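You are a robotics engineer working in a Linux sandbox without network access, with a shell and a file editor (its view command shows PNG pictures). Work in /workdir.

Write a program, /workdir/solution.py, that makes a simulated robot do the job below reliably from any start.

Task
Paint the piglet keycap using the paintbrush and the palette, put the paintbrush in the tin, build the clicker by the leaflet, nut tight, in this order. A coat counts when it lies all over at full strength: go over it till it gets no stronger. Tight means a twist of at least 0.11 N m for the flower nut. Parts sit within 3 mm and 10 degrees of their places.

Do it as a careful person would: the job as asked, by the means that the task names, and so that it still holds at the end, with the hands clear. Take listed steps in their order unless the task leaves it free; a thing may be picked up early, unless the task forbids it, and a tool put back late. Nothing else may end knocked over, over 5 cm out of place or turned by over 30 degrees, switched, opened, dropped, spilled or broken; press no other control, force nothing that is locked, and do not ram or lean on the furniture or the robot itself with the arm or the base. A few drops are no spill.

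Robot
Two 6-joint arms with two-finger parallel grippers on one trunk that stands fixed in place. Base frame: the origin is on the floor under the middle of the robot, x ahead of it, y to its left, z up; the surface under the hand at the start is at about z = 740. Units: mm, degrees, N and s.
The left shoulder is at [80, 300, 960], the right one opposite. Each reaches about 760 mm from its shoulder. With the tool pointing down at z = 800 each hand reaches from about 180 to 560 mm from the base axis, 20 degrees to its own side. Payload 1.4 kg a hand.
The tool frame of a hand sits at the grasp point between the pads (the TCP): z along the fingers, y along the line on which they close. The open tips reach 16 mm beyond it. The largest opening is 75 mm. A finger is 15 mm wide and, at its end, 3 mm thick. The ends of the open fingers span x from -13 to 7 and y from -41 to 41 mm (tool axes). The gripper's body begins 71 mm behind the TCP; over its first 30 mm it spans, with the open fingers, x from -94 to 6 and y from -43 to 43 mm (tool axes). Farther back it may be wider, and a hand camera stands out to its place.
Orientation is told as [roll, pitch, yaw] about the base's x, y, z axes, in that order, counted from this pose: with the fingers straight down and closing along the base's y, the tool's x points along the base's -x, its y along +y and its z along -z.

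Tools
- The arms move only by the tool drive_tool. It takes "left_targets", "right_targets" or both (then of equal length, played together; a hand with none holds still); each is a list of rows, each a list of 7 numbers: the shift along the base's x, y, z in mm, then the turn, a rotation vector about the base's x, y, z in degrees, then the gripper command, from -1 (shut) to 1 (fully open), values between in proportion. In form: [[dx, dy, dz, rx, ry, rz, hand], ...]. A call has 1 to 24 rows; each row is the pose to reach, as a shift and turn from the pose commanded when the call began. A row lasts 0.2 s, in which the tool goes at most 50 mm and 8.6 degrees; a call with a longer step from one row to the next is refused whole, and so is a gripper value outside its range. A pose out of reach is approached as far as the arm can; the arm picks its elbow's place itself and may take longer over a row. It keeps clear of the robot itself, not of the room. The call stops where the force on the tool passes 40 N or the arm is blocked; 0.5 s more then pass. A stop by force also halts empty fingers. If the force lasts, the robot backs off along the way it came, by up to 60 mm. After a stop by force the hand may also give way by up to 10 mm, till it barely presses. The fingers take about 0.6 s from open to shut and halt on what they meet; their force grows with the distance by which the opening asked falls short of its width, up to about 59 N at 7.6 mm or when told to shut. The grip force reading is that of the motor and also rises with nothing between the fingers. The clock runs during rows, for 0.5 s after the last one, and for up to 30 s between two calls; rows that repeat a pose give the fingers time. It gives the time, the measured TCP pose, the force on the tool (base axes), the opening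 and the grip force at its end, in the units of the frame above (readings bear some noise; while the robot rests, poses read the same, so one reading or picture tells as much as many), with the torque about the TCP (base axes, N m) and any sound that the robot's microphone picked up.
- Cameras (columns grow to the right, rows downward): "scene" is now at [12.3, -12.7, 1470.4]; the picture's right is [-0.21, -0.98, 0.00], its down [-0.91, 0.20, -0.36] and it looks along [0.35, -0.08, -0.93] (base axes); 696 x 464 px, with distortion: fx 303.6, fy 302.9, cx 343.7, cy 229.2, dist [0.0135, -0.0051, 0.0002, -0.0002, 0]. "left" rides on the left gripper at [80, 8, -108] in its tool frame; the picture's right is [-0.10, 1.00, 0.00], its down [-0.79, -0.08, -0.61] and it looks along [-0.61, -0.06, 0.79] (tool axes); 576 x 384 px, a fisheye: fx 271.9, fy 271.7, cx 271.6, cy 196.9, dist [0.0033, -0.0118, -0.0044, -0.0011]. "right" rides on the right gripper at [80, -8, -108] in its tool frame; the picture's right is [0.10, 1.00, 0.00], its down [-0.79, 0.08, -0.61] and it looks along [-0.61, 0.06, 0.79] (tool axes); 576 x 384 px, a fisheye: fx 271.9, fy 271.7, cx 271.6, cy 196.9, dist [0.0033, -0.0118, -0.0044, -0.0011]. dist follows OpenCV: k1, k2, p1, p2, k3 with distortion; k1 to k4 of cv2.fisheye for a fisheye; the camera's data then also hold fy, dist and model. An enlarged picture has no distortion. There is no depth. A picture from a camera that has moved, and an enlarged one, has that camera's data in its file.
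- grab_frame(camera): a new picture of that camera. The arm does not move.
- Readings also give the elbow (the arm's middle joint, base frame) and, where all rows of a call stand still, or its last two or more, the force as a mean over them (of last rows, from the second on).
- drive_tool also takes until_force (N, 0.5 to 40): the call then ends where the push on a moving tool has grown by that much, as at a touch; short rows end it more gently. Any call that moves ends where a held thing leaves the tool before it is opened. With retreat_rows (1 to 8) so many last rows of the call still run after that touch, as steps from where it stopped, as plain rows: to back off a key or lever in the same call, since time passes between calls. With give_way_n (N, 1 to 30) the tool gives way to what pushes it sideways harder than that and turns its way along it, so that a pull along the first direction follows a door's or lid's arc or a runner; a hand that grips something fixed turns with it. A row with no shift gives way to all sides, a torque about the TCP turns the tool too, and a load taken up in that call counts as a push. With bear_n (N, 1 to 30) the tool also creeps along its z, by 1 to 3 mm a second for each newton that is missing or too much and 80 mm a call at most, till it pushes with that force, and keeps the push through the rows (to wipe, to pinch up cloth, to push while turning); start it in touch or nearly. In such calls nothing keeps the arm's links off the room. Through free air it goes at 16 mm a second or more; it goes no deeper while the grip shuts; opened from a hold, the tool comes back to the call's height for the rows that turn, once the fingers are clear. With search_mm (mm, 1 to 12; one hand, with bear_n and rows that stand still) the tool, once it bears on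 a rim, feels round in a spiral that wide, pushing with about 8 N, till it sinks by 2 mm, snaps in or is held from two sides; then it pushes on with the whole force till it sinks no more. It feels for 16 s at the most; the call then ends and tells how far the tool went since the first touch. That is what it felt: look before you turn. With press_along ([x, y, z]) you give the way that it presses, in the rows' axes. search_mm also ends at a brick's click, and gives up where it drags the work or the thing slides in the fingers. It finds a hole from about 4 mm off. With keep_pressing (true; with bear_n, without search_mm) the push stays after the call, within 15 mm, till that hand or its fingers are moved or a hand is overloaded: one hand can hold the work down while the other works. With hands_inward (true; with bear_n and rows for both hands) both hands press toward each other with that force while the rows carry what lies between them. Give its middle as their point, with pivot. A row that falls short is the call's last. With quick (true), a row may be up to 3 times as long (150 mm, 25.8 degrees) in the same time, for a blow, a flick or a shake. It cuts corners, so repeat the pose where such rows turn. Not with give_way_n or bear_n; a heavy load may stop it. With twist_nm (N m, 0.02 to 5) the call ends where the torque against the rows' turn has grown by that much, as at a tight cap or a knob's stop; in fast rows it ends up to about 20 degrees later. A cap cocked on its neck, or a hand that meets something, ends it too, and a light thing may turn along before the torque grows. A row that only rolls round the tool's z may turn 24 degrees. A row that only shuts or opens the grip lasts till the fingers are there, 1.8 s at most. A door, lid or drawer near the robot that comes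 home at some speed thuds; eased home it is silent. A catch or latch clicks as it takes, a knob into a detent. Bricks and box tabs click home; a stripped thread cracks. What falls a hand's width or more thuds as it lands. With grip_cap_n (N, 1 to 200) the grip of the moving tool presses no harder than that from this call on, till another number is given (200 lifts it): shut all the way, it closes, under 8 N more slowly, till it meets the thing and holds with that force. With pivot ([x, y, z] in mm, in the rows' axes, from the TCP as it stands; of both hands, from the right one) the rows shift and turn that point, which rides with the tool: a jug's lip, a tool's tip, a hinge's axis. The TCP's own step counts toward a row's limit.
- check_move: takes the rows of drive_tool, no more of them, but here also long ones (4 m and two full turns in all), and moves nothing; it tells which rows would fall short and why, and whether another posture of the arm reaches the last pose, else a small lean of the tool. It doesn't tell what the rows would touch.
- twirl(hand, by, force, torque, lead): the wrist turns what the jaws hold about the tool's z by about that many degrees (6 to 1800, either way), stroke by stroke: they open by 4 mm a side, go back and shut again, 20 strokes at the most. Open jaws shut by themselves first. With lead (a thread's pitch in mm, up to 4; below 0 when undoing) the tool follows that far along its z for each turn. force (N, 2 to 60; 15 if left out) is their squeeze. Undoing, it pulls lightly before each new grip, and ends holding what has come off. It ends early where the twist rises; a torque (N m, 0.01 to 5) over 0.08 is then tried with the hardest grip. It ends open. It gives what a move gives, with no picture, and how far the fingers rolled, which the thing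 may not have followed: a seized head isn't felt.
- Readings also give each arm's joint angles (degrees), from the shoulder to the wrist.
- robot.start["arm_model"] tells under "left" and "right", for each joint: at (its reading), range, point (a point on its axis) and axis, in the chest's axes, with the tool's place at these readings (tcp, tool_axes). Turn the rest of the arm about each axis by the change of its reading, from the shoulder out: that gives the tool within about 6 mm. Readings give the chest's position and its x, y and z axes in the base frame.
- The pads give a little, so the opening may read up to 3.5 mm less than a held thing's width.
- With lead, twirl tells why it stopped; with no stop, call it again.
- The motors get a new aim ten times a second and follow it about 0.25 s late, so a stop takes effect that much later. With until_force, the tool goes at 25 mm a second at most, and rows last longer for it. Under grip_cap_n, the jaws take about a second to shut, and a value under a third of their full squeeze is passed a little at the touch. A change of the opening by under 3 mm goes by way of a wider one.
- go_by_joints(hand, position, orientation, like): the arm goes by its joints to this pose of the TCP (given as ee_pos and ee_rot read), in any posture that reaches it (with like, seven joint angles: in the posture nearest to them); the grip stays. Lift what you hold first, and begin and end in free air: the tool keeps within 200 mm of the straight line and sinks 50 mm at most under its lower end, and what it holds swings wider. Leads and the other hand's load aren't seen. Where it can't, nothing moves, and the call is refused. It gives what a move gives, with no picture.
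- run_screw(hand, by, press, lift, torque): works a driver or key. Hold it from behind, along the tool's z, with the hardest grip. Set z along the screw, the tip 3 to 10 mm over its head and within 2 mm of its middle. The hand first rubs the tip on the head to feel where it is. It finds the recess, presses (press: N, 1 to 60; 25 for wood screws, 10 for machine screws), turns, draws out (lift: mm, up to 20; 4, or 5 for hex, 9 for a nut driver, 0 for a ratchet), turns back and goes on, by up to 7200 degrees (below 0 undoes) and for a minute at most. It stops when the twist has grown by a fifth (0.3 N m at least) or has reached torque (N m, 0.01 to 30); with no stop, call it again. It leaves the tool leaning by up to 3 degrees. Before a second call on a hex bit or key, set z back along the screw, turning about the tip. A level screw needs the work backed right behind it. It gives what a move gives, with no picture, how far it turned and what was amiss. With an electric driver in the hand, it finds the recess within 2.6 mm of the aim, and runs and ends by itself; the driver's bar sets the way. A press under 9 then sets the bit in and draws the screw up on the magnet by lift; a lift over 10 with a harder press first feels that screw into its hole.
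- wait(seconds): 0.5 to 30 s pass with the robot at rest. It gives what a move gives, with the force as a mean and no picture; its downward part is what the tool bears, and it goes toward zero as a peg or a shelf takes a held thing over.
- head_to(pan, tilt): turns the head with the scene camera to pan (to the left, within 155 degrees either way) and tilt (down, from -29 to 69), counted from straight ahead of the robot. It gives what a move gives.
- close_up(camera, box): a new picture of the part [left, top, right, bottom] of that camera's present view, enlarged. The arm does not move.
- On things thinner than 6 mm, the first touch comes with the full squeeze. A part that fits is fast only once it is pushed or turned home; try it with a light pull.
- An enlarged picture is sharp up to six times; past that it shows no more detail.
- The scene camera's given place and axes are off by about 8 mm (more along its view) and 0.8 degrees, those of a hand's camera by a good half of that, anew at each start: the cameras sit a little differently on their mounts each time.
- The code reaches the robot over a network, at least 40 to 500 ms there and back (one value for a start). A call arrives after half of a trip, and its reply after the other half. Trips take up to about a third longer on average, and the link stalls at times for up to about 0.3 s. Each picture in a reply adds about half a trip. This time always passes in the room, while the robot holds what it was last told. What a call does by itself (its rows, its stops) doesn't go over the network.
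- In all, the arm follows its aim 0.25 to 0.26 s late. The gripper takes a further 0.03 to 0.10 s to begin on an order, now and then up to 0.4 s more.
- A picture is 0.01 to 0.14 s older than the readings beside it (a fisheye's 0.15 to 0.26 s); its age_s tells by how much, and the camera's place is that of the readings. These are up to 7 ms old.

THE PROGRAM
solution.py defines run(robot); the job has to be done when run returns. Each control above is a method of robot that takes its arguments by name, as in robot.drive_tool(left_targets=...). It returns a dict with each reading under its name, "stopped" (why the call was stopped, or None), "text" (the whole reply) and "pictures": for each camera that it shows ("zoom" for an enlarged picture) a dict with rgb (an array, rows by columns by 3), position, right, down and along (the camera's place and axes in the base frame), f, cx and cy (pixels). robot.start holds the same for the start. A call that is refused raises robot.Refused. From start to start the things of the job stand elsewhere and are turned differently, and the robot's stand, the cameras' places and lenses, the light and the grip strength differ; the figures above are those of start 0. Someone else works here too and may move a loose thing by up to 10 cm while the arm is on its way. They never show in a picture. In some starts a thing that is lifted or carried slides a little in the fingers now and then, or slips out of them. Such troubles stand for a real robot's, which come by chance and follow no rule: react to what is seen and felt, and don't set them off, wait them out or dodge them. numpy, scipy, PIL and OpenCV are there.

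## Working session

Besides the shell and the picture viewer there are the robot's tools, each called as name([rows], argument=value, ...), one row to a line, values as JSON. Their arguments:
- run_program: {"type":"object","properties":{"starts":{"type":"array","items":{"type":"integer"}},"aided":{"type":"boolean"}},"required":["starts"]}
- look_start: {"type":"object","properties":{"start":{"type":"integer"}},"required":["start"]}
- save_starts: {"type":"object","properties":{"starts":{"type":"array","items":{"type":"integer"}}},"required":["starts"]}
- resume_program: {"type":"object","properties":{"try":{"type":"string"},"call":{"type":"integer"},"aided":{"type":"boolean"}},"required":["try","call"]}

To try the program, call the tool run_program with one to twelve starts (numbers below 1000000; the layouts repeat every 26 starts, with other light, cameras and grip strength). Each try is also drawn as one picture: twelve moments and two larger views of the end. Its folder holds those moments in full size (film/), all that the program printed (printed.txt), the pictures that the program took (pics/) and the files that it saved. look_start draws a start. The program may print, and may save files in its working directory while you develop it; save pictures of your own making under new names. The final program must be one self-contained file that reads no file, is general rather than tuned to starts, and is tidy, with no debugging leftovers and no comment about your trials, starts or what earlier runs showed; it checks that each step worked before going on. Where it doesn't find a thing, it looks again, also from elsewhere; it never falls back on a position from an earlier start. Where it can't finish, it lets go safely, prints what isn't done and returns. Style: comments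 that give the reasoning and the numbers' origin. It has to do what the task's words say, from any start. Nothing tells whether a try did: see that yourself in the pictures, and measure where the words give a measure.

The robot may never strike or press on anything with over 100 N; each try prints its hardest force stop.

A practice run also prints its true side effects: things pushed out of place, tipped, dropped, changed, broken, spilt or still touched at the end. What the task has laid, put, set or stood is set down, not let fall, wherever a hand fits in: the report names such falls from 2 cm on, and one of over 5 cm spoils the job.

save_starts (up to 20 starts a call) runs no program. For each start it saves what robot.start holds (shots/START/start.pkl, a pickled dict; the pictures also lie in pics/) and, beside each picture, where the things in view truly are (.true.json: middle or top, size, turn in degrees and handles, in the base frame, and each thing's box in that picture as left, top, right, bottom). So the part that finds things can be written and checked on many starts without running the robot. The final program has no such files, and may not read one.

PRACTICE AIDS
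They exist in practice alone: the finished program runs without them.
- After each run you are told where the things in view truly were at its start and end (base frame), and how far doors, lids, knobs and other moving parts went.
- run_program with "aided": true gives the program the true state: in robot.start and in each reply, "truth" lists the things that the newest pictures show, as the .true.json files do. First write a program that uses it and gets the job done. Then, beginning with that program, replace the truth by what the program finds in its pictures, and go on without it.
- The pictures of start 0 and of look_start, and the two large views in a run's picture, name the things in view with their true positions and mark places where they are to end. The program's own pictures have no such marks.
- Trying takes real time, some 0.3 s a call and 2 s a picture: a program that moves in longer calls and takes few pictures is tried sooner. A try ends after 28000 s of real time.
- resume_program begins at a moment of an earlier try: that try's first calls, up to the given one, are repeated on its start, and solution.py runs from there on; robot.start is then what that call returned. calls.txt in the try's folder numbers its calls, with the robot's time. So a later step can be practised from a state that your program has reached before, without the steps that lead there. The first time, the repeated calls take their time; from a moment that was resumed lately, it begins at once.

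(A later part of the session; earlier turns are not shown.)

View /workdir/view/b.png

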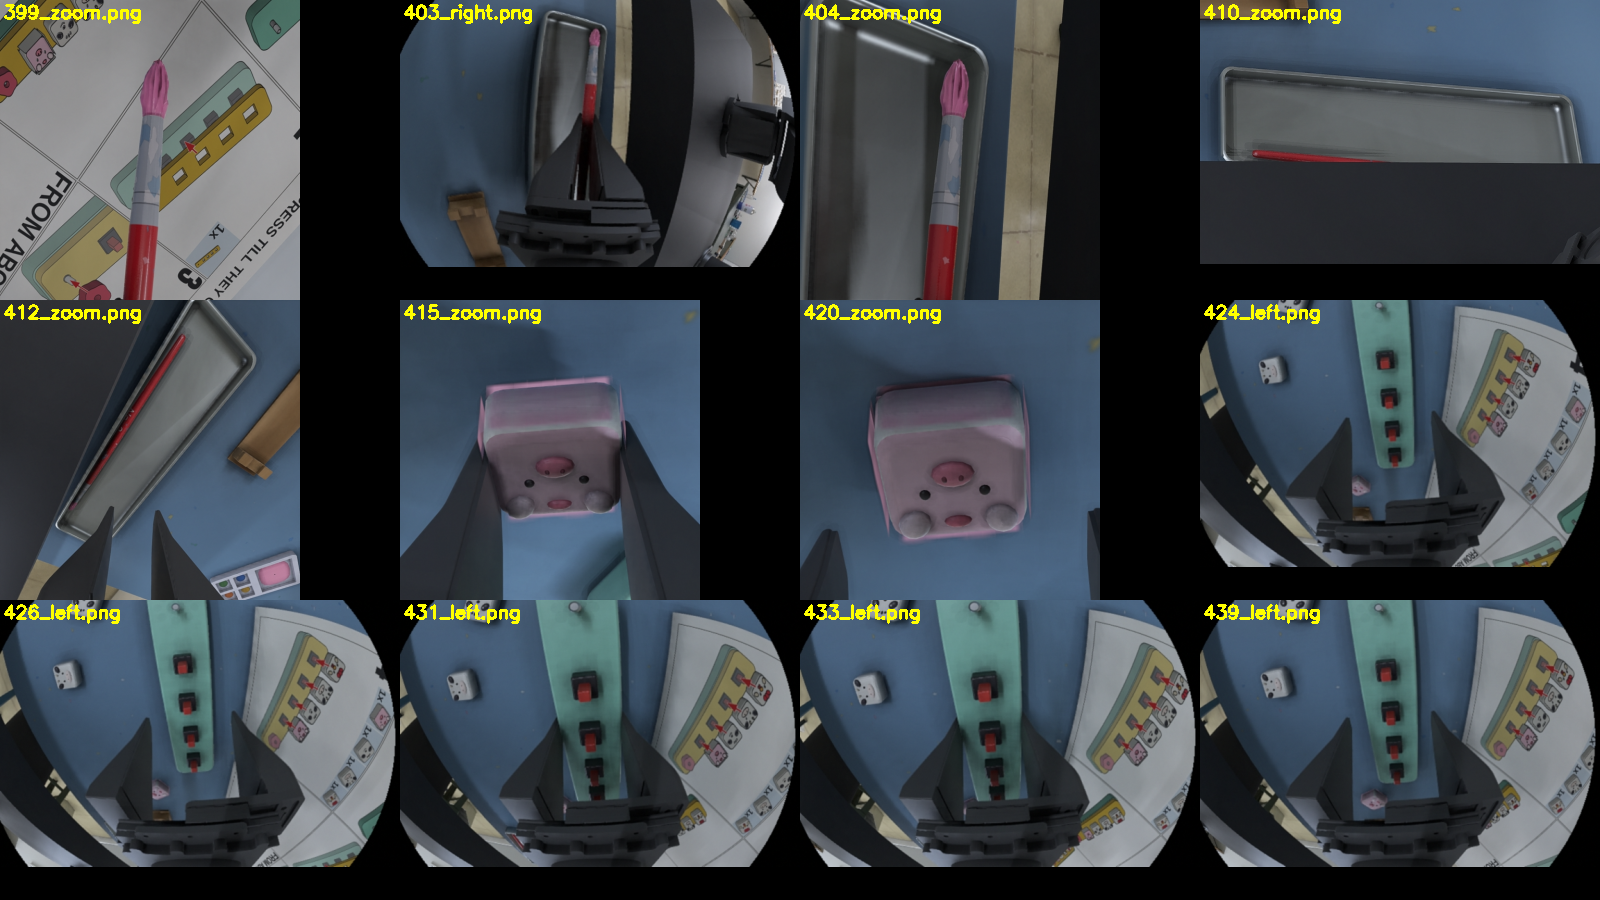

